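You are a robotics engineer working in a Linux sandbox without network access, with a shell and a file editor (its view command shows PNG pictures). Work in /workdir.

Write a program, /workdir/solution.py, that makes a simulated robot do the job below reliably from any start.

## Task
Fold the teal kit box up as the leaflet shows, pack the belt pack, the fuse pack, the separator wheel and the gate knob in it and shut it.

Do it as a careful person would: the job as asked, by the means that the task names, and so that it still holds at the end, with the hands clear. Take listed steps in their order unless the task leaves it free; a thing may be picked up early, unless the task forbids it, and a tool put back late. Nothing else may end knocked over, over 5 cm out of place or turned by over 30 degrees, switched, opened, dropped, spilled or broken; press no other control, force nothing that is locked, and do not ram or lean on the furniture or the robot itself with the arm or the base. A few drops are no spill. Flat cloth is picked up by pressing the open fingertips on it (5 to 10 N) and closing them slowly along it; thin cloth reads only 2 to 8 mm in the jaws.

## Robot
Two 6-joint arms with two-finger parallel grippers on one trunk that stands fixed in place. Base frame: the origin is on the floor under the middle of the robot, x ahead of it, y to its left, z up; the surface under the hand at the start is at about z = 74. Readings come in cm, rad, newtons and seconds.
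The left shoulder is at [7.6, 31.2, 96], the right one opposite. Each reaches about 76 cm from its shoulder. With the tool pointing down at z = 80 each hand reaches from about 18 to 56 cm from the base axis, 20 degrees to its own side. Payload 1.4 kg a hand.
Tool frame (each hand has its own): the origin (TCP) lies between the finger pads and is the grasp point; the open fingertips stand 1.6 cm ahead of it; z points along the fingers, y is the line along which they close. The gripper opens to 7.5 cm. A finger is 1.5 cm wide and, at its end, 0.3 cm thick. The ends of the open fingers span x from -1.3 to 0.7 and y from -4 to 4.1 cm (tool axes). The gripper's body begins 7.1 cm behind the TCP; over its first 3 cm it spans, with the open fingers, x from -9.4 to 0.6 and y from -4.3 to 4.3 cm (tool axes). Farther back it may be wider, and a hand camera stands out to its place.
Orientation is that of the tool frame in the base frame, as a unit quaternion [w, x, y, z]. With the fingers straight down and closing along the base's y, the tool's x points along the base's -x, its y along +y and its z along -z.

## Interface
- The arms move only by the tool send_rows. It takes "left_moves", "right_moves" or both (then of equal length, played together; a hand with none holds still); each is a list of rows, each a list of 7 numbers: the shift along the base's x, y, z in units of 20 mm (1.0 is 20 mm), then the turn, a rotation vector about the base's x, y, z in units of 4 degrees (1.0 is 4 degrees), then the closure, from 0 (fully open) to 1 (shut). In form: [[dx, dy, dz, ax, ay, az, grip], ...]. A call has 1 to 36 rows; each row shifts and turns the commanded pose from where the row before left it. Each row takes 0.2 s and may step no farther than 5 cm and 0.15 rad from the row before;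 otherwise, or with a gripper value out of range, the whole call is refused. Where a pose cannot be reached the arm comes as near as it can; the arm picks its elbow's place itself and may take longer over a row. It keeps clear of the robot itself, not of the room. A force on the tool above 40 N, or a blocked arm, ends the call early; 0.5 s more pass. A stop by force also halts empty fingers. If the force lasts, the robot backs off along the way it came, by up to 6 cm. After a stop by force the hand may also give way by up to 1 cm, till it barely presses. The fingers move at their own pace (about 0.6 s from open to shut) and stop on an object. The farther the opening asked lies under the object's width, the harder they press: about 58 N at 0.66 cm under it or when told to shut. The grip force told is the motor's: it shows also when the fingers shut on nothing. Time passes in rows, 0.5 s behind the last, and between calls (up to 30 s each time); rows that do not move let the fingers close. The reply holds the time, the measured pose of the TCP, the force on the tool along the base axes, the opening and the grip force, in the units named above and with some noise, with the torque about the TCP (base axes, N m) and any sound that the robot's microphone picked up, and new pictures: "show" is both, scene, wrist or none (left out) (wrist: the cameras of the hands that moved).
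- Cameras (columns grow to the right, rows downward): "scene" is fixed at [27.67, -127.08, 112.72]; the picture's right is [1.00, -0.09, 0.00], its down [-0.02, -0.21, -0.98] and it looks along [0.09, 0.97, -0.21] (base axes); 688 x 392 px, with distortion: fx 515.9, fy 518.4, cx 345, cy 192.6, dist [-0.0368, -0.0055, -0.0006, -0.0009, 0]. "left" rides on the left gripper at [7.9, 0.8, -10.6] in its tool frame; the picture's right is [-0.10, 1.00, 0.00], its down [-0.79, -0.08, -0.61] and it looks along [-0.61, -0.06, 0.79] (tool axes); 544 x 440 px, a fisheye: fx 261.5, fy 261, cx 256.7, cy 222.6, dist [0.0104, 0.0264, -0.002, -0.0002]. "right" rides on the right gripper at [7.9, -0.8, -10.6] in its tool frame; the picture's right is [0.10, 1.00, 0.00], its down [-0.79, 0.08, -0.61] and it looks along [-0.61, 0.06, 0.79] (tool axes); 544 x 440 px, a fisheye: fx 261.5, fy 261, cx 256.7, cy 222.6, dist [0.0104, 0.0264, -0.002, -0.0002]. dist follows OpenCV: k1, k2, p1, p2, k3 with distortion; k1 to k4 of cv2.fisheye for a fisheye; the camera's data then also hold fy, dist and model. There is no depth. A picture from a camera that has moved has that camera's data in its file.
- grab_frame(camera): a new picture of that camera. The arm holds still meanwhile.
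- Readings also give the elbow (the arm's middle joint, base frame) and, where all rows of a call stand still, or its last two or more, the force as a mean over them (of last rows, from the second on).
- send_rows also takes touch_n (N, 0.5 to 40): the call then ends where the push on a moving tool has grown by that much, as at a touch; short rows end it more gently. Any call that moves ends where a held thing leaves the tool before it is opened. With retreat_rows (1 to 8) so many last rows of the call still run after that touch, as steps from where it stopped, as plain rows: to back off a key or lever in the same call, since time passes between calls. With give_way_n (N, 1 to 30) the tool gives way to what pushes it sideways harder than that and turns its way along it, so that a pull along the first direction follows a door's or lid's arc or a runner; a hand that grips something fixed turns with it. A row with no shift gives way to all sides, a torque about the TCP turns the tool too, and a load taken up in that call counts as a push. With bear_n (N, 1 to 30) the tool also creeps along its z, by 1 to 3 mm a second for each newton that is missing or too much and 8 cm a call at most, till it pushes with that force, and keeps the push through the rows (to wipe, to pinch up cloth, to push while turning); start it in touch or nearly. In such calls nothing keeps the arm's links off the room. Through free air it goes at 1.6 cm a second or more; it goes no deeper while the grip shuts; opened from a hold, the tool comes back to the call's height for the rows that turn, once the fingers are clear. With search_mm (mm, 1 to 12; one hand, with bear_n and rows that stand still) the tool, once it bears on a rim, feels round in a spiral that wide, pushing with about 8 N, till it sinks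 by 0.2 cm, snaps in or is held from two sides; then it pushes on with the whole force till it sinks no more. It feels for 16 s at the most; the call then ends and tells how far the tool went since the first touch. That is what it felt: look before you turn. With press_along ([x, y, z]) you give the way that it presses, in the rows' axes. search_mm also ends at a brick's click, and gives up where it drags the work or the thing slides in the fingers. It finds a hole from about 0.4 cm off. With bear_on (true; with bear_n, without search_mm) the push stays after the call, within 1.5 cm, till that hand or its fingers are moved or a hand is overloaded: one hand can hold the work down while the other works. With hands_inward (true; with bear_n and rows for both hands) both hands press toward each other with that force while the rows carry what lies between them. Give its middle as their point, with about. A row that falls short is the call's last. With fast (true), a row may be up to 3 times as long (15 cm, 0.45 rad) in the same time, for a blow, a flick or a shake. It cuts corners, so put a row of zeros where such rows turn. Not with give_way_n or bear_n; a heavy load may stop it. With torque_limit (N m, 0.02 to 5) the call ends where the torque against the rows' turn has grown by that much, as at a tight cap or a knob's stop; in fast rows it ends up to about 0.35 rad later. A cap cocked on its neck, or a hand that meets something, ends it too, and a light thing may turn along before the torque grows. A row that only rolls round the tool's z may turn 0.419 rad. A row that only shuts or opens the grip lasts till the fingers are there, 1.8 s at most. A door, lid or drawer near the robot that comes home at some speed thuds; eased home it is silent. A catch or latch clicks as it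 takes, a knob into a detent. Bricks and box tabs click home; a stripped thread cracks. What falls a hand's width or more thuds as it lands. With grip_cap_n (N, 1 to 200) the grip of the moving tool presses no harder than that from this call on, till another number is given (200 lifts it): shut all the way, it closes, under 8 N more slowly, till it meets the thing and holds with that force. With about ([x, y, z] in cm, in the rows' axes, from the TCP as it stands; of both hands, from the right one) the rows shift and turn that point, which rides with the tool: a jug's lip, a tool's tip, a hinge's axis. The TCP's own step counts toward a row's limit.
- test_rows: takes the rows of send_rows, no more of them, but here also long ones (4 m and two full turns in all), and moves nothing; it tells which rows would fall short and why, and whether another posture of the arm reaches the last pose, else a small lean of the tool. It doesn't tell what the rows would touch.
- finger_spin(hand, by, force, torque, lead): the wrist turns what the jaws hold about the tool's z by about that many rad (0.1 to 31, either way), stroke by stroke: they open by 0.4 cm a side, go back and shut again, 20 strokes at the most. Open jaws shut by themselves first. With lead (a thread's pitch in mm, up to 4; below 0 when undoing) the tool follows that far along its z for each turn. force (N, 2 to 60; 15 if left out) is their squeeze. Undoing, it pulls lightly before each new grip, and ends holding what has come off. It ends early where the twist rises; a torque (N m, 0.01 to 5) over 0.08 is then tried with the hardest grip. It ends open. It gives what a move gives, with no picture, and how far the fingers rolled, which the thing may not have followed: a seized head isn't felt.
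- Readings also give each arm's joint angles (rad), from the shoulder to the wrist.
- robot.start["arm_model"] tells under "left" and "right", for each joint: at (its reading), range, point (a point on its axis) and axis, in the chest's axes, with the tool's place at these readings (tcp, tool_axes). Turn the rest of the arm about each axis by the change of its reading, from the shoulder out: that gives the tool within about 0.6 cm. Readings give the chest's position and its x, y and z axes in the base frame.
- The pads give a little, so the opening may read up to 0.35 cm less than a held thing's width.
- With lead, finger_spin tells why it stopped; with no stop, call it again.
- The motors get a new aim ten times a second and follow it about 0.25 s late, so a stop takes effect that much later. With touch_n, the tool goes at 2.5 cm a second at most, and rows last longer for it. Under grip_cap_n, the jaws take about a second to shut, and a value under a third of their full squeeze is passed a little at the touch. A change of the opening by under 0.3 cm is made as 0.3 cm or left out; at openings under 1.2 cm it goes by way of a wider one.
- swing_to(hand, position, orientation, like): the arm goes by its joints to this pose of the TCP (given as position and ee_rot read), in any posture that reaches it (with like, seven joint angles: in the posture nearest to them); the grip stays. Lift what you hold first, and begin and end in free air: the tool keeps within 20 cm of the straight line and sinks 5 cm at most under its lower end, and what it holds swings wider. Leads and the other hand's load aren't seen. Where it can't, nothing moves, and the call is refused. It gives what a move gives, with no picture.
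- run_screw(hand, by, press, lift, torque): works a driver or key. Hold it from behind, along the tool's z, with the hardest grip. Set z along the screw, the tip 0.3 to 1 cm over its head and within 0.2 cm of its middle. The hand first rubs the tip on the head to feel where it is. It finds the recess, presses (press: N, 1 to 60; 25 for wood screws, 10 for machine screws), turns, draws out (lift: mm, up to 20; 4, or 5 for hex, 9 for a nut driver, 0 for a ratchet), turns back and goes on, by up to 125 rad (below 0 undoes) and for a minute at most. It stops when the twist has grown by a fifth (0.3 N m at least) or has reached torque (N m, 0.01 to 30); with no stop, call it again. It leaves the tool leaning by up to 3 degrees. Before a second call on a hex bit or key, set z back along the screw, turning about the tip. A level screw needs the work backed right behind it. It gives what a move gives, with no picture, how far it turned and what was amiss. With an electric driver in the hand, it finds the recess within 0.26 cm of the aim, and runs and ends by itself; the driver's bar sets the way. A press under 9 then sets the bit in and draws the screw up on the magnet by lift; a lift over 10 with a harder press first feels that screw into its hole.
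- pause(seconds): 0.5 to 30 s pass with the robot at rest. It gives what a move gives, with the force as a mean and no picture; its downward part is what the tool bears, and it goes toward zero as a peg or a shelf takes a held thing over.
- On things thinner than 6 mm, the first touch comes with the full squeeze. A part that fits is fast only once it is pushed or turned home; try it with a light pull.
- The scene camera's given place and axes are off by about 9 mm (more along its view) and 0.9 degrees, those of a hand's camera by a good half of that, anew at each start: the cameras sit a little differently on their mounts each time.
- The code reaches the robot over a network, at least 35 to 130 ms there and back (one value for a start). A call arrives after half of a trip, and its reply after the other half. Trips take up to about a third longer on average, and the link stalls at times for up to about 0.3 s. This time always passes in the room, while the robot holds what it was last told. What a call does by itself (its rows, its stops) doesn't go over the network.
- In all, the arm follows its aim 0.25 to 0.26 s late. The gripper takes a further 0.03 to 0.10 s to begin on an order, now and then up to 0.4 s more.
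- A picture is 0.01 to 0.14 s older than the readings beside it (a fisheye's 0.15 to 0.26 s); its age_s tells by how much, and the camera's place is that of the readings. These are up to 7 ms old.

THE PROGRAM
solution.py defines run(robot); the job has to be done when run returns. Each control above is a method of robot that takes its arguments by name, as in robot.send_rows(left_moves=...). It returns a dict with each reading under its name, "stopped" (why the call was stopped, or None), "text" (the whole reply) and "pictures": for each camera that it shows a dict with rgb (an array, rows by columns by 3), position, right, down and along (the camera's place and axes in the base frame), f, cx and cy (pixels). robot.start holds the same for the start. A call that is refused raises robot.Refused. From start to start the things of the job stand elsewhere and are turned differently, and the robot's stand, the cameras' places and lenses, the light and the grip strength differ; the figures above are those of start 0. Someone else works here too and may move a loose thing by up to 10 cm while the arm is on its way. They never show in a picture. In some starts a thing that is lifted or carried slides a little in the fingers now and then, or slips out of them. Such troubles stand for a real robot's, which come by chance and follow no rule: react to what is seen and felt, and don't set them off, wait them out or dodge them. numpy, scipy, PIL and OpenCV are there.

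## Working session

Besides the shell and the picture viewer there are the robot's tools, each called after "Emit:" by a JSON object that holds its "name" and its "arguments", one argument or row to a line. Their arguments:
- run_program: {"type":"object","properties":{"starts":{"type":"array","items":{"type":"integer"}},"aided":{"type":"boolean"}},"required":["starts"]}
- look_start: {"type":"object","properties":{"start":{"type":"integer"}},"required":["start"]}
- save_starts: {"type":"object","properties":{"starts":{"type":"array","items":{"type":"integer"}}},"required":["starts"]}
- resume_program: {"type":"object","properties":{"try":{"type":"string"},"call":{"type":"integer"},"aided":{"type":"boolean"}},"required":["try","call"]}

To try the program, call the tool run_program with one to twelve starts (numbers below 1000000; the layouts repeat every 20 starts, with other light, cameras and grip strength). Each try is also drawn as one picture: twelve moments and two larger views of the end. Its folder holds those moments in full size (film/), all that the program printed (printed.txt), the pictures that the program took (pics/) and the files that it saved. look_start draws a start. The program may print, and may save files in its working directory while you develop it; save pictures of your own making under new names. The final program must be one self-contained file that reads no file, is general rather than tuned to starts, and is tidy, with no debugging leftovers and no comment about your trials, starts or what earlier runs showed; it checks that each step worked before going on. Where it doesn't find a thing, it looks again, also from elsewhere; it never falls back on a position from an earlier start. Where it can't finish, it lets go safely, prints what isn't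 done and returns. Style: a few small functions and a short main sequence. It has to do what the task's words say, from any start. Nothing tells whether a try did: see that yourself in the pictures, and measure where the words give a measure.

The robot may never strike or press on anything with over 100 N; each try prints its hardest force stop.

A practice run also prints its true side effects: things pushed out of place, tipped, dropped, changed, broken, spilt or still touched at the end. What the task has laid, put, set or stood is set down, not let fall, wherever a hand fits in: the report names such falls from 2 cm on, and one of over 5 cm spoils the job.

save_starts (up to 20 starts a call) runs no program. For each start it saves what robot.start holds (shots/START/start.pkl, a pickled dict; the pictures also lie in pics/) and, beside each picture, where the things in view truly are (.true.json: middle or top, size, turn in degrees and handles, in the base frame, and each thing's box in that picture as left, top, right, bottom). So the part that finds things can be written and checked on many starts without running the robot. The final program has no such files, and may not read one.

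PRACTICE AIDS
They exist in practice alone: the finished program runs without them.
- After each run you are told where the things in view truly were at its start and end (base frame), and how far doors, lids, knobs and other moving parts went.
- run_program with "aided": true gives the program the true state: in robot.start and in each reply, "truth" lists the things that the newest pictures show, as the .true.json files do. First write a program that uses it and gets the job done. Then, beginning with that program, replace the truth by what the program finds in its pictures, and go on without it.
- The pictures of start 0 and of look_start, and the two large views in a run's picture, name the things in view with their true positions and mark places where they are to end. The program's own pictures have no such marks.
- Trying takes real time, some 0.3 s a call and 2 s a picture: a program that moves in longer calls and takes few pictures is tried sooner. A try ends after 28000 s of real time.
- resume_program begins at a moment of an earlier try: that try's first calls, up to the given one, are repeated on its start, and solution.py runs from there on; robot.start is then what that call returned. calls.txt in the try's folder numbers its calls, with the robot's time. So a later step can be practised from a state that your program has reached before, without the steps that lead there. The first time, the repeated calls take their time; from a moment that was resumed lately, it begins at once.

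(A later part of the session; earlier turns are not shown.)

```bash
cd /workdir/dev; cat p1_geometry.py p2_belief.py
```

```text
import contextlib
import itertools
import re

import cv2
import numpy as np
from scipy import ndimage
from scipy.spatial.transform import Rotation

HANDS = ("left", "right")
OTHER = {"left": "right", "right": "left"}
OUTWARD = {"left": 1, "right": -1}  # each hand's own side, along y
TABLE = 74.0  # height of the bench; lengths are in cm and angles in degrees throughout
CARD = 0.15  # half the card's thickness


class Failed(Exception):
    """A step that could not be done."""


class Amiss(Failed):
    """A try that has to be broken off, and may be made again."""


# ---------------------------------------------------------------- poses (4 x 4 matrices)

X, Y, Z = np.eye(3)


def turn(axis, deg, at=(0, 0, 0)):
    """Rotation about the unit vector `axis` through the point `at`."""
    k = np.array([[0, -axis[2], axis[1]], [axis[2], 0, -axis[0]], [-axis[1], axis[0], 0]])
    a = np.radians(deg)
    t = np.eye(4)
    t[:3, :3] += np.sin(a) * k + (1 - np.cos(a)) * k @ k
    t[:3, 3] = at - t[:3, :3] @ at
    return t


def shift(*v):
    t = np.eye(4)
    t[:3, 3] = np.hstack(v)
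    return t


def twist(v):
    """Pose from a shift and a rotation vector."""
    angle = np.linalg.norm(v[3:])
    return shift(v[:3]) @ turn(v[3:] / max(angle, 1e-12), angle)


def frame(position, axes):
    t = shift(position)
    t[:3, :3] = Rotation.from_matrix(np.array(axes, float).T).as_matrix()
    return t


def apply(t, points):
    return np.asarray(points, float) @ t[:3, :3].T + t[:3, 3]


def between(a, b):
    """Shift and rotation vector that lead from pose a to pose b."""
    return np.r_[b[:3, 3] - a[:3, 3], Rotation.from_matrix(b[:3, :3] @ a[:3, :3].T).as_rotvec(degrees=True)]


def moved(a, step):
    b = twist(np.r_[0, 0, 0, step[3:]]) @ a
    b[:3, 3] = a[:3, 3] + step[:3]
    return b


inv = np.linalg.inv


def unit(v):
    return v / np.maximum(np.linalg.norm(v, axis=-1, keepdims=True), 1e-9)


def polar(radius, angle):
    return radius * np.array([np.cos(np.radians(angle)), np.sin(np.radians(angle))])


# ---------------------------------------------------------------- the arms

JOINTS = [0, 1, 3, 4, 5, 6]
# What the readings may be off by: joint zeros, sag per N m, the arm's foot, the camera's mount.
ARM_ERRORS = np.r_[1, 2, 2, 3, 2, 2, 0.1, 0.15, 0.6, 1, 0.8, 0.5, 0.4, 0.4, 0.8, 0.1, 0.55, 0.55, 0.55, 0.6, 0.6, 0.6]
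JOINT_SPRINGS = np.array([5, 5, 5, 0.175, 0.175, 0.175])  # N m for each degree that a joint is off its aim
LINK_MASSES = np.array([1.47, 0.98, 0.47, 0.4, 0.6])


class Arm:
    def __init__(self, start, hand):
        model, chest = start["arm_model"][hand], np.array(start["chest position"])
        self.zero = np.degrees(model["at"])[JOINTS]
        self.limits = np.degrees(model["range"])[JOINTS] + (2, -2)
        self.points = np.array(model["point"])[JOINTS] + chest
        self.axes = unit(np.array(model["axis"])[JOINTS])
        self.tool = frame(model["tcp"] + chest, model["tool_axes"])

    def chain(self, q):
        """Tool pose, joint places and joint axes as the robot reads them at the joint angles q."""
        t, points, axes = np.eye(4), [], []
        for axis, point, change in zip(self.axes, self.points, q - self.zero):
            points.append(apply(t, point))
            axes.append(t[:3, :3] @ axis)
            t = t @ turn(axis, change, point)
        return t @ self.tool, np.array(points), np.array(axes)

    def error(self, q, errors):
        """The transform from the tool's read pose to its true one."""
        tool, points, axes = self.chain(q)
        weights = np.vstack([(points[1:5] + points[2:]) / 2, apply(tool, (-3.5, 0, -9))])
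        torque = [0.098 * LINK_MASSES[j:] @ np.cross(weights[j:] - points[j + 1], -Z) @ axes[j + 1] for j in range(4)]
        true = self.chain(q + errors[:6] + np.r_[0, errors[6:10] * torque, 0])[0]
        foot = shift(self.points[0])
        return foot @ twist(errors[10:16]) @ inv(foot) @ true @ inv(tool)

    def lead(self, q, force):
        """The transform by which the aim has to lead the tool for it to push with this force."""
        tool, points, axes = self.chain(q)
        torque = np.cross(axes, apply(tool, (0, 0, 1.5)) - points) @ force / 100
        return self.chain(q + torque / JOINT_SPRINGS)[0] @ inv(tool)

    def solve(self, pose, q):
        """Joint angles near q for a read pose, and how far they miss it."""
        for _ in range(30):
            tool, points, axes = self.chain(q)
            miss = between(tool, pose) * [1, 1, 1, 0.3, 0.3, 0.3]
            if np.linalg.norm(miss) < 0.02:
                break
            jacobian = np.vstack([np.radians(np.cross(axes, tool[:3, 3] - points).T), 0.3 * axes.T])
            step = np.linalg.solve(jacobian.T @ jacobian + 2e-4 * np.eye(6), jacobian.T @ miss)
            q = np.clip(q + step * min(1, 30 / np.abs(step).max()), *self.limits.T)
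        return q, np.linalg.norm(miss)


# ---------------------------------------------------------------- the box
# Box frame: origin in the middle of the floor, x toward the far side wall, y toward the lid.

def both_halves(half):
    return half + [(-x, y) for x, y in half[::-1]]


def box_panels():
    """Each panel's parent, a point on its crease, the crease's axis and its outline in the flat blank."""
    panels = {
        "floor": (None, None, None, both_halves([(9.65, -8.17), (9.65, 8.17)])),
        "front": ("floor", (0, -8.17, 0), -X, both_halves([(9.65, -13.66), (9.65, -8.17)])),
        "rim": ("front", (0, -13.66, 0), -X, both_halves([(9.4, -14.34), (9.4, -13.66)])),
        "inner": ("rim", (0, -14.34, 0), -X, both_halves([(9.1, -19.6), (9.4, -14.34)])),
        "back": ("floor", (0, 8.17, 0), X, both_halves([(9.6, 8.17), (9.6, 13.66)])),
        "lid": ("back", (0, 13.66, 0), X, both_halves([(9.24, 13.66), (9.24, 28.96)])),
        "flap": ("lid", (0, 28.96, 0), X, both_halves([(8.7, 28.96), (7.5, 33.55)])),
    }
    side = [(9.65, -7.8), (15.15, -7.8), (15.15, 7.8), (9.65, 7.8)]
    ear = [(9.95, 7.8), (14.96, 7.8), (14.96, 11.78), (14, 13.75), (9.95, 13.75)]
    wing = [(9.24, 14.2), (10.6, 14.8), (11.9, 16), (12.96, 17.6), (13.86, 19.5), (13.86, 26.4), (9.24, 28.25)]
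    for name, s in (("near", -1), ("far", 1)):
        panels[name + " side"] = ("floor", (9.65 * s, 0, 0), -s * Y, [(s * x, y) for x, y in side][::s])
        panels[name + " wing"] = ("lid", (9.24 * s, 0, 0), -s * Y, [(s * x, y) for x, y in wing][::s])
        for end, e in (("front", -1), ("back", 1)):
            outline = [(s * x, e * y) for x, y in ear][::s * e]
            panels[f"{name} {end} ear"] = (name + " side", (0, 7.8 * e, 0), e * X, outline)
    return panels


PANELS = box_panels()
CREASES = list(PANELS)[1:]


def panel_poses(angles):
    """For each panel, the transform from the flat blank to the box frame."""
    poses = {"floor": np.eye(4)}
    for name in CREASES:
        parent, at, axis, _ = PANELS[name]
        poses[name] = poses[parent] @ turn(axis, angles.get(name, 0), at)
    return poses


def hanging_on(creases):
    """The panels that these creases move."""
    children = [name for name in CREASES if PANELS[name][0] in creases]
    return [*creases, *hanging_on(children)] if children else list(creases)


def edge_samples():
    """Points along all panel edges, with outward normals, panel numbers and whether the edge is a cut one."""
    rows = []
    for number, (_, _, _, outline) in enumerate(PANELS.values()):
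        for a, b in zip(np.array(outline), np.roll(outline, -1, 0)):
            length, along = np.linalg.norm(b - a), unit(b - a)
            for t in np.arange(0.35, length - 0.25, 0.5):
                p, normal = a + t * along, np.array([along[1], -along[0]])
                joined = any(cv2.pointPolygonTest(np.float32(o[3]), tuple(p + 0.03 * normal), False) > 0
                             for o in PANELS.values())
                rows.append([*p, 0, *normal, 0, number, not joined])
    rows = np.array(rows)
    return rows[:, :3], rows[:, 3:6], rows[:, 6].astype(int), rows[:, 7] > 0


EDGE_POINTS, EDGE_NORMALS, EDGE_PANEL, EDGE_CUT = edge_samples()


def edge_points(angles, inset=0):
    """The points along the panels' edges, in the box frame."""
    poses = np.array(list(panel_poses(angles).values()))[EDGE_PANEL]
    return np.einsum("nij,nj->ni", poses[:, :3, :3], EDGE_POINTS - inset * EDGE_NORMALS) + poses[:, :3, 3]


def first_hit(poses, eye, points):
    """Where the rays from eye through points first meet the card, in units of the way to the points."""
    nearest = np.full(len(points), np.inf)
    for name, pose in poses.items():
        back = inv(pose)
        e, p = apply(back, eye), apply(back, points)
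        t = e[2] / (e[2] - p[:, 2] + 1e-12)
        hit = (e + t[:, None] * (p - e))[:, :2]
        corners = np.array(PANELS[name][3])
        normals = (np.roll(corners, -1, 0) - corners)[:, ::-1] * [1, -1]
        inside = (hit @ normals.T < (corners * normals).sum(1)).all(1) & (t > 0)
        nearest[inside] = np.minimum(nearest, t)[inside]
    return nearest


# ---------------------------------------------------------------- pictures

def project(picture, points):
    """Pixels of points given in the camera's frame."""
    k = picture["dist"]
    r = np.hypot(points[..., 0], points[..., 1]) + 1e-9
    a = np.arctan2(r, points[..., 2])
    if picture["model"] == "fisheye":
        radius = a * np.polyval([k[3], k[2], k[1], k[0], 1], np.minimum(a, 1.6) ** 2)
    else:
        a = np.tan(np.minimum(a, 1.0))
        radius = a * np.polyval([k[4], k[1], k[0], 1], a ** 2)
    return points[..., :2] * (radius / r)[..., None] * [picture["f"], picture["fy"]] + [picture["cx"], picture["cy"]]


def sample(image, pixels):
    return ndimage.map_coordinates(image, [pixels[..., 1], pixels[..., 0]], order=1)


def fingertip_pixels(images):
    """The two open fingertips, from several pictures of one hand camera: only the fingers stay dark in all."""
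    value = cv2.GaussianBlur(np.max([image.max(-1) for image in images], 0).astype(np.float32), (0, 0), 0.6)
    level = (np.percentile(value[240:330, 100:420], 15) + np.percentile(value[120:200, 120:400], 10)) / 2
    dark = cv2.resize(value, None, fx=4, fy=4, interpolation=cv2.INTER_CUBIC) < level
    labels = cv2.connectedComponents(dark[:1200].astype(np.uint8))[1]
    tips = []
    for left in (440, 1160):
        strip = labels[:, left:left + 480]
        rows, columns = np.nonzero(strip == np.bincount(strip[1040:1160].ravel(), minlength=2)[1:].argmax() + 1)
        top = rows < rows.min() + 12
        tips.append([columns[top].mean() + left, rows[top].mean()])
    return (np.array(tips) - 1.5) / 4


# ---------------------------------------------------------------- what is known of arms and box

ARM_PART = {hand: slice(22 * i, 22 * i + 22) for i, hand in enumerate(HANDS)}
BOX_PART, CREASE_PART, PLAY_PART = slice(44, 47), slice(47, 47 + len(CREASES)), slice(-6, None)
PLAY = np.r_[0.08, 0.08, 0.08, 0.2, 0.2, 0.2]  # what a single picture's pose is off by, beyond the arm's errors
WIDE_SEARCH, CLOSE_SEARCH = (40, 28, 20, 14, 9, 6, 4, 3), (20, 13, 8, 5, 3)  # pixels, in turn
SEEN_TIPS = np.array([[0.55, -3.85, 1.35], [0.55, 3.85, 1.35]])  # in the tool frame


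class View:
    """A hand camera's picture with the arm's readings."""

    def __init__(self, hand, picture, readings):
        self.hand, self.picture = hand, picture
        self.q = read_joints(readings, hand)
        self.tool = read_pose(readings, hand)
        self.camera = frame(picture["position"], [picture[axis] for axis in ("right", "down", "along")])
        self.rgb = cv2.GaussianBlur(picture["rgb"].astype(np.float32), (0, 0), 0.6)
        self.chroma, self.value = self.rgb[..., 1] - self.rgb[..., 0], self.rgb.max(-1)
        self.white = np.percentile(self.value[::4, ::4], 90)


def read_joints(readings, hand):
    return np.degrees(readings[hand + "_joint angles"])[JOINTS]


def read_pose(readings, hand):
    return frame(readings[hand + "_position"], Rotation.from_quat(np.roll(readings[hand + "_ee_rot"], -1)).as_matrix().T)


def box_at(x, y, yaw):
    return shift(x, y, TABLE + CARD) @ turn(Z, yaw)


class Belief:
    """A Kalman filter over both arms' errors, the box's place and its crease angles, fed with edges in pictures."""

    def __init__(self, start):
        self.arms = {hand: Arm(start, hand) for hand in HANDS}
        spread = np.r_[ARM_ERRORS, ARM_ERRORS, 3, 3, 5, np.full(len(CREASES), 0.1), PLAY]
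        self.x, self.cov = np.zeros(len(spread)), np.diag(spread ** 2)
        self.x[BOX_PART] = 40, -5, 0
        self.loose = np.zeros(len(CREASES), bool)  # the creases that are neither flat nor locked

    @property
    def place(self):
        return self.x[BOX_PART].copy()

    def box(self, x=None):
        return box_at(*(self.x if x is None else x)[BOX_PART])

    def angles(self, x=None):
        return dict(zip(CREASES, (self.x if x is None else x)[CREASE_PART]))

    def error(self, hand, q, x=None):
        return self.arms[hand].error(q, (self.x if x is None else x)[ARM_PART[hand]])

    def camera(self, view, x=None):
        x = self.x if x is None else x
        return self.error(view.hand, view.q, x) @ view.camera @ twist(x[ARM_PART[view.hand]][16:]) @ twist(x[PLAY_PART])

    def loosen(self, cm, deg):
        """The box may have moved by about so much, and its loose panels by a little."""
        self.cov[BOX_PART, BOX_PART] += np.diag([cm, cm, deg]) ** 2
        self.cov[CREASE_PART, CREASE_PART] += np.diag(self.loose * min(2 * deg, 3)) ** 2

    def expect(self, crease, angle, spread):
        self.reset(CREASE_PART.start + CREASES.index(crease), angle, spread)
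        self.loose[CREASES.index(crease)] = spread > 1

    def reset(self, i, mean, spread):
        self.x[i], self.cov[i], self.cov[:, i] = mean, 0, 0
        self.cov[i, i] = spread ** 2

    def jacobian(self, function, x, indices):
        value = function(x)
        jacobian = np.zeros(value.shape + x.shape)
        for i in indices:
            nudged = x.copy()
            nudged[i] += 1e-3
            jacobian[..., i] = (function(nudged) - value) * 1e3
        return value, jacobian

    def solve(self, x, jacobian, residual, weight):
        """One Gauss-Newton step from x: the new mean and covariance."""
        prior = inv(self.cov)
        cov = inv(prior + jacobian.T @ (jacobian * weight[:, None]))
        return x + cov @ (jacobian.T @ (weight * residual) + prior @ (self.x - x)), cov

    def see_fingertips(self, views):
        """Fixes where the camera sits on its hand."""
        view, part = views[0], ARM_PART[views[0].hand]
        tips = fingertip_pixels([v.picture["rgb"] for v in views]).ravel()
        mount = np.mean([inv(v.tool) @ v.camera for v in views], 0)
        x = self.x
        for _ in range(3):
            pixels, jacobian = self.jacobian(
                lambda s: project(view.picture, apply(inv(mount @ twist(s[part][16:])), SEEN_TIPS)).ravel(),
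                x, range(part.start + 16, part.stop))
            x, cov = self.solve(x, jacobian, tips - pixels, np.full(4, 0.4 ** -2))
        self.x, self.cov = x, cov

    def outline(self, view, x):
        """Where the camera should see teal end: places in the blank, panel numbers, pixels and outward directions."""
        poses = panel_poses(self.angles(x))
        stack = np.array(list(poses.values()))[EDGE_PANEL]
        to_camera = inv(self.camera(view, x)) @ self.box(x)
        eye = inv(to_camera)[:3, 3]
        points = edge_points(self.angles(x))
        normals, faces = np.einsum("nij,nj->ni", stack[:, :3, :3], EDGE_NORMALS), stack[:, :3, 2]
        sight = unit(eye - points)
        outward = np.cross(np.cross(faces, normals), sight)
        outward = unit(outward * np.sign((outward * normals).sum(1))[:, None])
        face = CARD * np.sign((np.where(EDGE_CUT[:, None], sight, outward) * faces).sum(1))[:, None]
        inner, close, outer = (np.isfinite(first_hit(poses, eye, points + d * outward)) for d in (-0.4, 0.15, 0.4))
        shown = EDGE_CUT & (first_hit(poses, eye, points + 0.05 * normals) > 0.998)
        band = 2 * CARD * (sight * normals).sum(1) / np.linalg.norm(eye - points, axis=1) * view.picture["f"]
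        bare = shown & (band > 1.4) & (points[:, 2] > 1)  # the brown cut face shows, wide enough to be told from teal
        own = np.flatnonzero(~close & ~outer & (shown & inner | ~EDGE_CUT) | bare & inner)
        seen = np.r_[own, np.flatnonzero(bare & close & outer)]
        sign = np.where(np.arange(len(seen)) < len(own), 1, -1)[:, None]
        points = points[seen] + sign * (face * faces)[seen]
        pixels = project(view.picture, apply(to_camera, points))
        normals = unit(project(view.picture, apply(to_camera, points + 0.05 * sign * outward[seen])) - pixels)
        return np.c_[EDGE_POINTS[seen] + sign * face[seen] * Z, np.ones(len(seen))], EDGE_PANEL[seen], pixels, normals

    def fit(self, view, widths, ignored=()):
        """Fits the box's outline to a picture, searching so many pixels far in turn. Changes nothing."""
        for i, spread in enumerate(PLAY):
            self.reset(i - 6, 0, spread)
        x, everything = self.x.copy(), np.arange(len(self.x))
        for width in widths:
            flat, panel, pixels, normals = self.outline(view, x)
            offset, found, due = find_edges(view, pixels, normals, width)
            counted = ~np.isin(panel, [list(PANELS).index(name) for name in ignored])
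            found, due = found & counted, due & counted
            flat, panel, normals = flat[found], panel[found], normals[found]
            targets = (pixels[found] * normals).sum(1) + offset[found]

            def places(s):
                return inv(self.camera(view, s)) @ self.box(s) @ np.array(list(panel_poses(self.angles(s)).values()))

            poses, changes = self.jacobian(places, x, np.r_[everything[ARM_PART[view.hand]], everything[44:]])

            def across(p):
                return (project(view.picture, np.einsum("nij,nj->ni", p[panel, :3], flat)) * normals).sum(1)

            now = across(poses)
            jacobian = np.array([(across(poses + 1e-3 * changes[..., i]) - now) * 1e3 for i in everything]).T
            start, scale = x, max(0.7, width / 5)
            for _ in range(4):
                residual = targets - now - jacobian @ (x - start)
                x, cov = self.solve(x, jacobian, residual, 0.5 / (scale ** 2 + residual ** 2))
        return x, cov, int((np.abs(residual) < 1.2).sum()), int(due.sum())

    def see(self, view, widths=CLOSE_SEARCH, ignored=()):
        """Takes in a picture if it shows the box about as expected. Tells whether it does; None if it cannot tell."""
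        fits = []
        for narrower in range(0, len(widths) - 2, 2):  # a wide search may catch on a wrong edge
            fits.append(self.fit(view, widths[narrower:], ignored))
            x, cov, matched, due = max(fits, key=lambda fit: 3 * fit[2] - fit[3])
            if matched > 0.8 * due:
                break
        SEEN.append(f"{matched}/{due}")  # dbg
        if matched > max(25, 0.6 * due):
            self.x, self.cov = x, cov
            return True
        return False if due > 60 else None

    def find(self, view, cm=12, deg=36, ignored=()):
        """As see, for a box that may be this far from where it was."""
        teal, lit = view.chroma / (view.value + 15), view.value > 0.36 * view.white
        evidence = cv2.GaussianBlur(np.float32(teal > 0.15) - np.float32((teal < 0.05) & lit), (0, 0), 2)
        points = edge_points(self.angles(), 0.6)[::5]
        shifts = np.array(list(itertools.product(np.arange(-cm, cm + 1, 1.5), repeat=2)))
        to_camera, before, guesses = inv(self.camera(view)), (self.x.copy(), self.cov.copy()), []
        for turned in range(-deg, deg + 1, 4):
            place = self.place + (0, 0, turned)
            tried = apply(box_at(*place), points) + np.c_[shifts, np.zeros(len(shifts))][:, None]
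            score = sample(evidence, project(view.picture, apply(to_camera, tried))).sum(1)
            guesses.append((score.max(), *(place + (*shifts[score.argmax()], 0))))
        for i, mean, spread in zip(range(BOX_PART.start, BOX_PART.stop), max(guesses)[1:], (6, 6, 10)):
            self.reset(i, mean, spread)
        if max(guesses)[0] > 0.25 * len(points) and self.see(view, WIDE_SEARCH, ignored):
            return True
        self.x, self.cov = before
        return False

    def agreement(self, view, x):
        """How many points of the outline a picture bears out, less half of those it should and does not."""
        offset, found, due = find_edges(view, *self.outline(view, x)[2:], 5)
        near = found * np.exp(-(offset / 3) ** 2)
        return near.sum() - 0.5 * (due * (1 - near)).sum()

    def measure(self, view, questions):
        """Finds the box in a picture and answers questions: some creases, and the angles that they may have.

        Tells whether the picture bears the answers out.
        """
        unsure = hanging_on([crease for creases, _ in questions for crease in creases])
        if not (self.see(view, WIDE_SEARCH, unsure) or self.find(view, ignored=unsure)):
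            return False
        for creases, choices in questions:
            states = np.tile(self.x, (len(choices), 1))
            states[:, [CREASE_PART.start + CREASES.index(crease) for crease in creases]] = choices
            for crease, angle in zip(creases, choices[np.argmax([self.agreement(view, x) for x in states])]):
                self.expect(crease, angle, 6)
        return self.see(view)


def find_edges(view, pixels, normals, width):
    """Along each normal: the offset at which teal ends, whether it was found and whether it was due."""
    steps = np.arange(-width - 3, width + 3.1, 0.5)
    line = pixels[:, None] + normals[:, None] * steps[:, None]
    along = normals[:, None, ::-1] * [1.5, -1.5]
    chroma, value = (sum(sample(image, line + k * along) for k in (-1, 0, 1)) / 3 for image in (view.chroma, view.value))
    teal, lit = chroma / (value + 15), value > 0.36 * view.white
    drop = (chroma[:, 4:-8] - chroma[:, 8:-4]) / view.white
    steps, rows = steps[6:-6], np.arange(len(line))
    score = drop * ((teal[:, :-12] > 0.18) & (np.minimum(teal[:, 8:-4], teal[:, 12:]) < 0.14) & lit[:, 9:-3])
    best = (score * np.exp(-(steps / width) ** 2)).argmax(1).clip(1, len(steps) - 2)
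    a, b, c = (drop[rows, best + i] for i in (-1, 0, 1))
    offset = steps[best] + 0.5 * np.clip(0.5 * (a - c) / np.minimum(a - 2 * b + c, -1e-6), -1, 1)
    return offset, score[rows, best] > 0.05, (lit | (teal > 0.2)).mean(1) > 0.8
```

```bash
cd /workdir/dev; cat p3_rig.py p4_bench.py
```

```text
# ---------------------------------------------------------------- moving and looking

TIP = np.array([0.3, 0, 1.6])  # the end of the shut fingers, in the tool frame
OPEN, SHUT = 0.0, 1.0
LONGEST_ROW = 4.9, 8.5  # its shift and its turn


def closure(gap):
    return float(np.clip(1 - gap / 7.5, 0, 1))


def hand_at(tip, yaw=0, lean=(0, 0)):
    """Tool pose with the fingers' end at `tip`. At yaw 0 the camera is toward -x; the wrist leans toward `lean`."""
    tilt = twist(np.r_[0, 0, 0, -lean[1], lean[0], 0])
    return shift(tip) @ tilt @ turn(Z, yaw) @ turn(Y, 180) @ shift(-TIP)


def finger_at(tip, yaw, lean, side, gap=7.5):
    """As hand_at, for the end of one open finger: the one on this side (+1 or -1) along the tool's y."""
    return hand_at(tip, yaw, lean) @ shift(0, -side * (gap / 2 + 0.15), 0)


class Rig:
    """The robot, moved in true coordinates."""

    def __init__(self, robot):
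        self.robot, self.now = robot, robot.start
        self.belief = Belief(robot.start)
        self.aim = {hand: read_pose(self.now, hand) for hand in HANDS}
        self.goal = dict(self.aim)
        self.push = {hand: np.zeros(3) for hand in HANDS}
        self.grip = {hand: closure(self.now[hand + "_grip_width"]) for hand in HANDS}
        self.adrift = set()  # the hands whose aim is only roughly known, since a move ended early
        self.clicks = 0

    @property
    def box(self):
        return self.belief.box()

    def angle(self, crease):
        return self.belief.angles()[crease]

    def pose(self, hand):
        """Where the tool truly is."""
        return self.belief.error(hand, read_joints(self.now, hand)) @ read_pose(self.now, hand)

    def tip(self, hand, side=0):
        """Where the fingers' end is, or that of the finger on one side, in the box frame."""
        return apply(inv(self.box) @ self.pose(hand), TIP + side * (self.now[hand + "_grip_width"] / 2 + 0.15) * Y)

    def rows(self, hand, poses, pushes, grips):
        """Rows of (aim, true pose, force, closure): the aim is what the arm is told for that pose and force.

        At the end of its reach the wrist leans toward the shoulder by as much as it has to.
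        """
        arm, q, aim, rows = self.belief.arms[hand], read_joints(self.now, hand), self.aim[hand], []
        for pose, push, grip in zip(poses, pushes, grips):
            tip, last = apply(pose, TIP), q
            for lean in range(30):
                leaning, q = turn(unit(np.cross(tip - arm.points[0], Z)), lean, tip) @ pose, last
                for _ in range(2):
                    q, miss = arm.solve(inv(self.belief.error(hand, q)) @ leaning, q)
                if miss < 0.1 and q[2] > 35:
                    break
            else:
                raise Amiss(f"a place is out of the {hand} arm's reach")
            step = between(aim, arm.lead(q, push) @ inv(self.belief.error(hand, q)) @ leaning)
            aim = moved(aim, step / max(1, *np.linalg.norm(step.reshape(2, 3), axis=1) / LONGEST_ROW))
            rows.append((aim, leaning, push, grip))
        return rows

    def move(self, paths, speed=10, grip=None, push=None, carrying=False, **options):
        """Takes hands through lists of true poses in step, at `speed` cm/s.

        `grip` and `push` give a hand's closure and force: one for all of its poses, or one for each.
        """
        ends = {hand: [pose @ shift(TIP) for pose in [self.goal[hand], *path]] for hand, path in paths.items()}
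        steps = {hand: np.array([between(a, b) for a, b in zip(way, way[1:])]) for hand, way in ends.items()}
        pushes = {hand: np.vstack([self.push[hand], np.broadcast_to((push or {}).get(hand, 0), (len(path), 3))])
                  for hand, path in paths.items()}
        cm, deg = 0.2 * speed, min(0.6 * speed + 2, 7)
        counts = np.max([np.linalg.norm(steps[hand][:, :3], axis=1) / cm + np.linalg.norm(np.diff(pushes[hand], axis=0), axis=1) / 2.5
                         for hand in paths] + [np.linalg.norm(step[:, 3:], axis=1) / deg for step in steps.values()], 0)
        legs = [(leg, (i + 1) / n) for leg, n in enumerate(np.ceil(counts + 1e-6).astype(int)) for i in range(n)]
        rows = {}
        for hand, path in paths.items():
            poses = [moved(ends[hand][leg], t * steps[hand][leg]) @ shift(-TIP) for leg, t in legs]
            forces = [(1 - t) * pushes[hand][leg] + t * pushes[hand][leg + 1] for leg, t in legs]
            grips = np.broadcast_to((grip or {}).get(hand, self.grip[hand]), len(path))
            rows[hand] = self.rows(hand, poses, forces, [grips[leg] for leg, _ in legs])
        first = 0
        while first < len(legs):
            held = {hand: (self.aim[hand], self.goal[hand], self.push[hand], self.grip[hand]) for hand in HANDS}
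            stop = self.send({hand: rows[hand][first:first + 36] for hand in rows}, **options)
            first += stop or 36
            if stop and not self.now["stopped"]:
                raise Amiss("a pose could not be reached")
            if stop:
                harmless = "held thing left" in self.now["text"] and not carrying  # card that slid in the jaws
                held.update({hand: rows[hand][first - 1] for hand in rows})
                self.restore({hand: row for hand, row in held.items() if harmless or hand not in rows})
                if not harmless:
                    raise Amiss("a move was stopped")

    def restore(self, rows):
        """Takes hands back to the rows they were at: a stop sets all aims to where the hands are."""
        for _ in range(10):
            if not self.send({hand: [(moved(self.aim[hand], t * between(self.aim[hand], aim)), *rest) for t in np.arange(1, 9) / 8]
                              for hand, (aim, *rest) in rows.items()}):
                return
        raise Amiss("a move was stopped")

    def send(self, rows, **options):
        """Plays rows. Tells in which row it was stopped or fell short, or 0."""
        if not rows:
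            return 0
        moves = {hand + "_moves": [[*(between(a[0], b[0]) / [2, 2, 2, 4, 4, 4]).tolist(), float(b[3])]
                                   for a, b in zip([[self.aim[hand]]] + way, way)] for hand, way in rows.items()}
        self.now = self.robot.send_rows(**moves, **options)
        self.clicks += self.now["text"].count("click")
        row = re.search(r"row (\d+)", self.now["text"])
        stop = int(row[1]) if row else int(bool(self.now["stopped"]))
        for hand, way in rows.items():
            self.aim[hand], self.goal[hand], self.push[hand], self.grip[hand] = way[stop - 1]
        self.adrift.update(HANDS if stop else ())
        for hand in HANDS if self.now["stopped"] else ():
            self.aim[hand], self.goal[hand], self.push[hand] = read_pose(self.now, hand), self.pose(hand), np.zeros(3)
        return stop

    def go(self, hand, *poses, grip=None, push=(0, 0, 0), **options):
        """Takes one hand through poses, with forces, in the box frame."""
        self.move({hand: [self.box @ pose for pose in poses]}, grip=None if grip is None else {hand: grip},
                  push={hand: np.array(push) @ self.box[:3, :3].T}, **options)

    def play(self, hand, way, speed):
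        """As go, for a list of (pose, closure, force)."""
        poses, grips, pushes = zip(*way)
        self.go(hand, *poses, grip=grips, push=pushes, speed=speed)

    def wait(self, seconds):
        self.now = self.robot.pause(seconds=seconds)
        self.clicks += self.now["text"].count("click")

    def view(self, hand):
        self.wait(0.5)
        return View(hand, self.robot.grab_frame(camera=hand)["pictures"][hand], self.now)

    def look(self, hand):
        """Corrects the belief by a new picture, or else by one from a little higher."""
        self.belief.loosen(0.3, 0.7)
        if self.belief.see(self.view(hand), WIDE_SEARCH) is False:
            self.move({hand: [shift(-1.5, 1.5 * OUTWARD[hand], 3) @ self.goal[hand]]})
            if self.belief.see(self.view(hand), WIDE_SEARCH) is False:
                raise Amiss("the box is not as expected")

    def press(self, hand, pose, force):
        """Presses down at a pose that just touches, with at least so many newtons."""
        push, height = 0.4 * force, apply(pose, TIP)[2]
        for _ in range(4):
            self.go(hand, shift(0, 0, -0.2) @ pose, push=-push * Z, speed=4)
            lacking = force - self.now[hand + "_force"][2]
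            if self.tip(hand)[2] < height - 1.3:
                raise Amiss("there is nothing under the fingers")
            if lacking < 1:
                break
            push += min(0.7 * lacking + 1, 6)

    def headroom(self, hand):
        """The height at which a hand passes over the card. The right hand keeps to the box's front half."""
        _, v, z = edge_points(self.belief.angles()).T
        return max(8.5, z[(v < 0) | (hand == "left")].max() + 2.5)

    def park(self, *hands):
        """Takes hands up and out to their own sides, one after the other."""
        for hand in hands:
            s, pose = OUTWARD[hand], self.goal[hand]
            _, y, z = apply(pose, TIP)
            height = max(z, TABLE + (self.headroom(hand) if s * y < 24 else 8.5))
            up = shift(0, 0, height - z) @ pose
            rests = [hand_at((36, 30 * s, z), -50 * s, (0, 12 * s)) for z in (max(height, TABLE + 11), TABLE + 11)]
            self.move({hand: [up, shift(0, 8 * s * (s * y < 12), 0) @ up, *rests]}, speed=14)
            if hand in self.adrift:
                self.adrift.remove(hand)
                with contextlib.suppress(self.robot.Refused):
                    self.now = self.robot.swing_to(
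                        hand=hand, position=self.aim[hand][:3, 3].tolist(), like=list(self.now[hand + "_joint angles"]),
                        orientation=np.roll(Rotation.from_matrix(self.aim[hand][:3, :3]).as_quat(), 1).tolist())
                note(self, "resync", [hand])  # dbg

    def withdraw(self):
        """Breaks off: lets go of any card between the fingers and parks the hands, the one that holds it down last."""
        hands = sorted(HANDS, key=lambda hand: -self.push[hand][2])
        for hand in hands * 3:
            with contextlib.suppress(Amiss):
                width = self.now[hand + "_grip_width"]
                if self.grip[hand] == SHUT and 0.15 < width < 2.5:
                    self.move({hand: [self.goal[hand]] * 4}, grip={hand: closure(width + 1.5)}, grip_cap_n=200)
                if hand in hands:
                    self.park(hand)
                    hands.remove(hand)

    @contextlib.contextmanager
    def trying(self):
        """Withdraws the hands from a try that goes amiss."""
        try:
            yield
        except Amiss as why:
            print(f"Again: {why}.")
            self.withdraw()


# ---------------------------------------------------------------- the bench and the things on it

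# Each thing's length, width and height, and its place in the box.
THINGS = {"belt pack": ((7.5, 4.5, 1.8), (3.6, 2.3)), "fuse pack": ((5.5, 3.5, 1.7), (-4.3, 2.6)),
          "separator wheel": ((4.4, 4.4, 1.8), (3.4, -3.5)), "gate knob": ((4.0, 4.0, 2.0), (-3.4, -3.5))}
FINE = np.dstack(np.meshgrid(np.arange(10, 90, 0.25), np.arange(-70, 70, 0.25), indexing="ij"))
GRID = FINE[::4, ::4]  # the cells of the bench's map, 1 cm wide
# Where the left hand looks from, the right one alike: place, yaw and lean.
OVERVIEWS = [((33, 36, 96), 0, (8, 0)), ((47, 34, 94), 0, (-17, 0))]
BOX_VIEWS = [((36, 22, 94), -20, (0, 0)), ((40, 14, 90), -80, (0, 15)), ((42, 12, 88), 10, (-15, 20)),
             ((34, 14, 88), -45, (10, 20))]


def station(hand, place, yaw, lean):
    s = OUTWARD[hand]
    return hand_at((place[0], s * place[1] - 3, place[2]), s * yaw, (lean[0], s * lean[1]))


def colour_maps(belief, view, height):
    """Where a view shows which colour, on a level plane. Colours are told by how they differ from the wood's."""
    points = np.dstack([FINE, np.full(FINE.shape[:2], TABLE + height)])
    pixels = np.float32(project(view.picture, apply(inv(belief.camera(view)), points)))
    rgb = cv2.remap(view.rgb, pixels, None, cv2.INTER_LINEAR) + 4
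    tint = np.log(np.dstack([rgb[..., 0] / rgb[..., 1], rgb[..., 2] / rgb[..., 1], rgb.max(-1) / view.white]))
    woody = (np.abs(tint - (0.27, -0.45, 0)) < (0.17, 0.23, 0.7)).all(-1)
    wood = np.median(np.r_[tint[woody], [(0.26, -0.4, -0.1)]], 0)
    red, blue, light = np.moveaxis(tint - wood, -1, 0)
    warmth = (rgb[..., 0] - rgb[..., 2]) / view.white / np.exp(wood[2])
    return {"wood": (np.abs(red) < 0.11) & (np.abs(blue) < 0.14) & (light > -0.6),
            "teal": (red < -0.5) & (blue < 0.55),
            "belt pack": (red - blue > 0.3) & (blue < -0.1) & (red < 0.6),
            "fuse pack": (blue > 0.58) & (red < -0.3),
            "separator wheel": (red > 0.4) & (red + blue > 0.4),
            "gate knob": (warmth < 0.2) & (light < -0.15) & (np.abs(red + 0.13) < 0.27) & (np.abs(blue - 0.25) < 0.3)}


def sightings(belief, view):
    """The things that a view shows whole, each as (doubt, name, x, y, direction of its length)."""
    maps, eye, found = colour_maps(belief, view, 0.9), belief.camera(view)[:3, 3], []
    for name, (size, _) in THINGS.items():
        mask = cv2.morphologyEx(np.uint8(maps[name]), cv2.MORPH_CLOSE, np.ones((3, 3)))
        for contour in cv2.findContours(mask, cv2.RETR_EXTERNAL, cv2.CHAIN_APPROX_SIMPLE)[0]:
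            hull = cv2.convexHull(contour)
            middle, sides, angle = cv2.minAreaRect(np.float32(FINE[hull[:, 0, 1], hull[:, 0, 0]]))
            slant = np.linalg.norm(middle - eye[:2]) / (eye[2] - TABLE)
            excess = np.sort(sides)[::-1] + 0.25 - size[:2]
            if slant < 1.6 and -1 < excess.min() and excess.max() < 0.8 + 2 * slant:
                blob = cv2.fillConvexPoly(np.zeros_like(mask), hull, 1)
                ring = cv2.dilate(blob, np.ones((13, 13))) > cv2.dilate(blob, np.ones((7, 7)))
                alone = (maps["wood"] | maps["teal"])[ring].mean()
                if alone > 0.4 and mask[blob > 0].mean() > 0.5:
                    found.append((slant + 3 * (1 - alone), name, *middle, angle + 90 * (sides[0] < sides[1])))
    return found


def cover(points):
    """The cells within the convex hull of points."""
    cells = np.int32(np.round(points[:, :2] - GRID[0, 0]))[:, ::-1]
    return cv2.fillConvexPoly(np.zeros(GRID.shape[:2], np.uint8), cv2.convexHull(cells.copy()), 1) > 0


def box_cover(belief):
    """The cells under the box."""
    points = apply(belief.box(), edge_points(belief.angles()))
    return np.any([cover(points[EDGE_PANEL == i]) for i in range(len(PANELS))], 0)


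def radius(name):
    length, width, _ = THINGS[name][0]
    return length / 2 if length == width else np.hypot(length, width) / 2


class Bench:
    """Where the bench's top is free, where the things lie, and where the box can be worked on."""

    def __init__(self, belief, views):
        seen = sorted((found for view in views for found in sightings(belief, view)), reverse=True)
        self.places = {name: np.array(place) for _, name, *place in seen}
        top = np.any([colour_maps(belief, view, 0)["wood"][::4, ::4] for view in views], 0)
        top |= ndimage.binary_dilation(box_cover(belief))
        for name in self.places:
            top |= self.distance(name) < radius(name) + 1
        parts = ndimage.label(ndimage.binary_opening(ndimage.binary_closing(top), np.ones((3, 3))))[0]
        top = ndimage.binary_fill_holes(parts == np.bincount(parts[parts > 0]).argmax())
        x, y = GRID[:, 0, 0], GRID[0, :, 1]
        edge = x[np.argmax(top[:, np.abs(y) < 45].mean(1) > 0.75)]
        leaflet = x[np.argmax((x > 45) & ~top[:, np.abs(y + 4) < 24].all(1))]
        self.top = top & (x >= edge)[:, None]
        self.far = np.clip(leaflet - 18, 34, 37)  # the box's x for work on its far half
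        self.near = min(np.clip(edge + 18, 42, 49), max(leaflet - 14.5, 39.3))  # and on its near half
        print(f"edge {edge} leaflet {leaflet} far {self.far} near {self.near}", {k[:4]: v for k, v in self.places.items()})  # dbg

    def distance(self, name):
        return np.linalg.norm(GRID - self.places[name][:2], axis=-1)

    def route(self, belief, name, penalty):
        """A way on which a thing can slide, clear of all else, to a cell with a low penalty."""
        free = self.top & ~box_cover(belief)
        for other in set(self.places) - {name}:
            free &= self.distance(other) > radius(other)
        room = ndimage.distance_transform_edt(free) - radius(name)
        steps, toll = np.hypot(*np.mgrid[-1:2, -1:2]), 3 * np.maximum(2 - room, 0) ** 2
        total = ending = penalty + 10 * np.maximum(4 - room, 0)
        for _ in range(80):
            total = np.minimum(total, ndimage.grey_erosion(total, structure=-steps) + toll)
        cells = [np.unravel_index(self.distance(name).argmin(), total.shape)]
        while total[cells[-1]] < ending[cells[-1]]:
            i, j = cells[-1]
            di, dj = divmod((total[i - 1:i + 2, j - 1:j + 2] + steps + 99 * (steps == 0)).argmin(), 3)
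            cells.append((i + di - 1, j + dj - 1))
        return [GRID[cell] for cell in cells[:0:-4][::-1]]


def survey(rig):
    """Finds the blank, calibrates both arms on it and maps the bench."""
    belief, views = rig.belief, []
    for place in OVERVIEWS + BOX_VIEWS:
        rig.move({hand: [station(hand, *place)] for hand in HANDS}, grip=dict.fromkeys(HANDS, OPEN), speed=15)
        views += [rig.view(hand) for hand in HANDS]
    for hand in HANDS:
        belief.see_fingertips([view for view in views if view.hand == hand])
    first = next((view for view in views[5:] + views[:5] if belief.find(view, 21, 76)), None)
    if first is None:
        raise Failed("the flat box was not found")
    for view in views:
        if view is not first:
            belief.see(view, WIDE_SEARCH)
    rig.park("left", "right")
    return Bench(belief, views)
```

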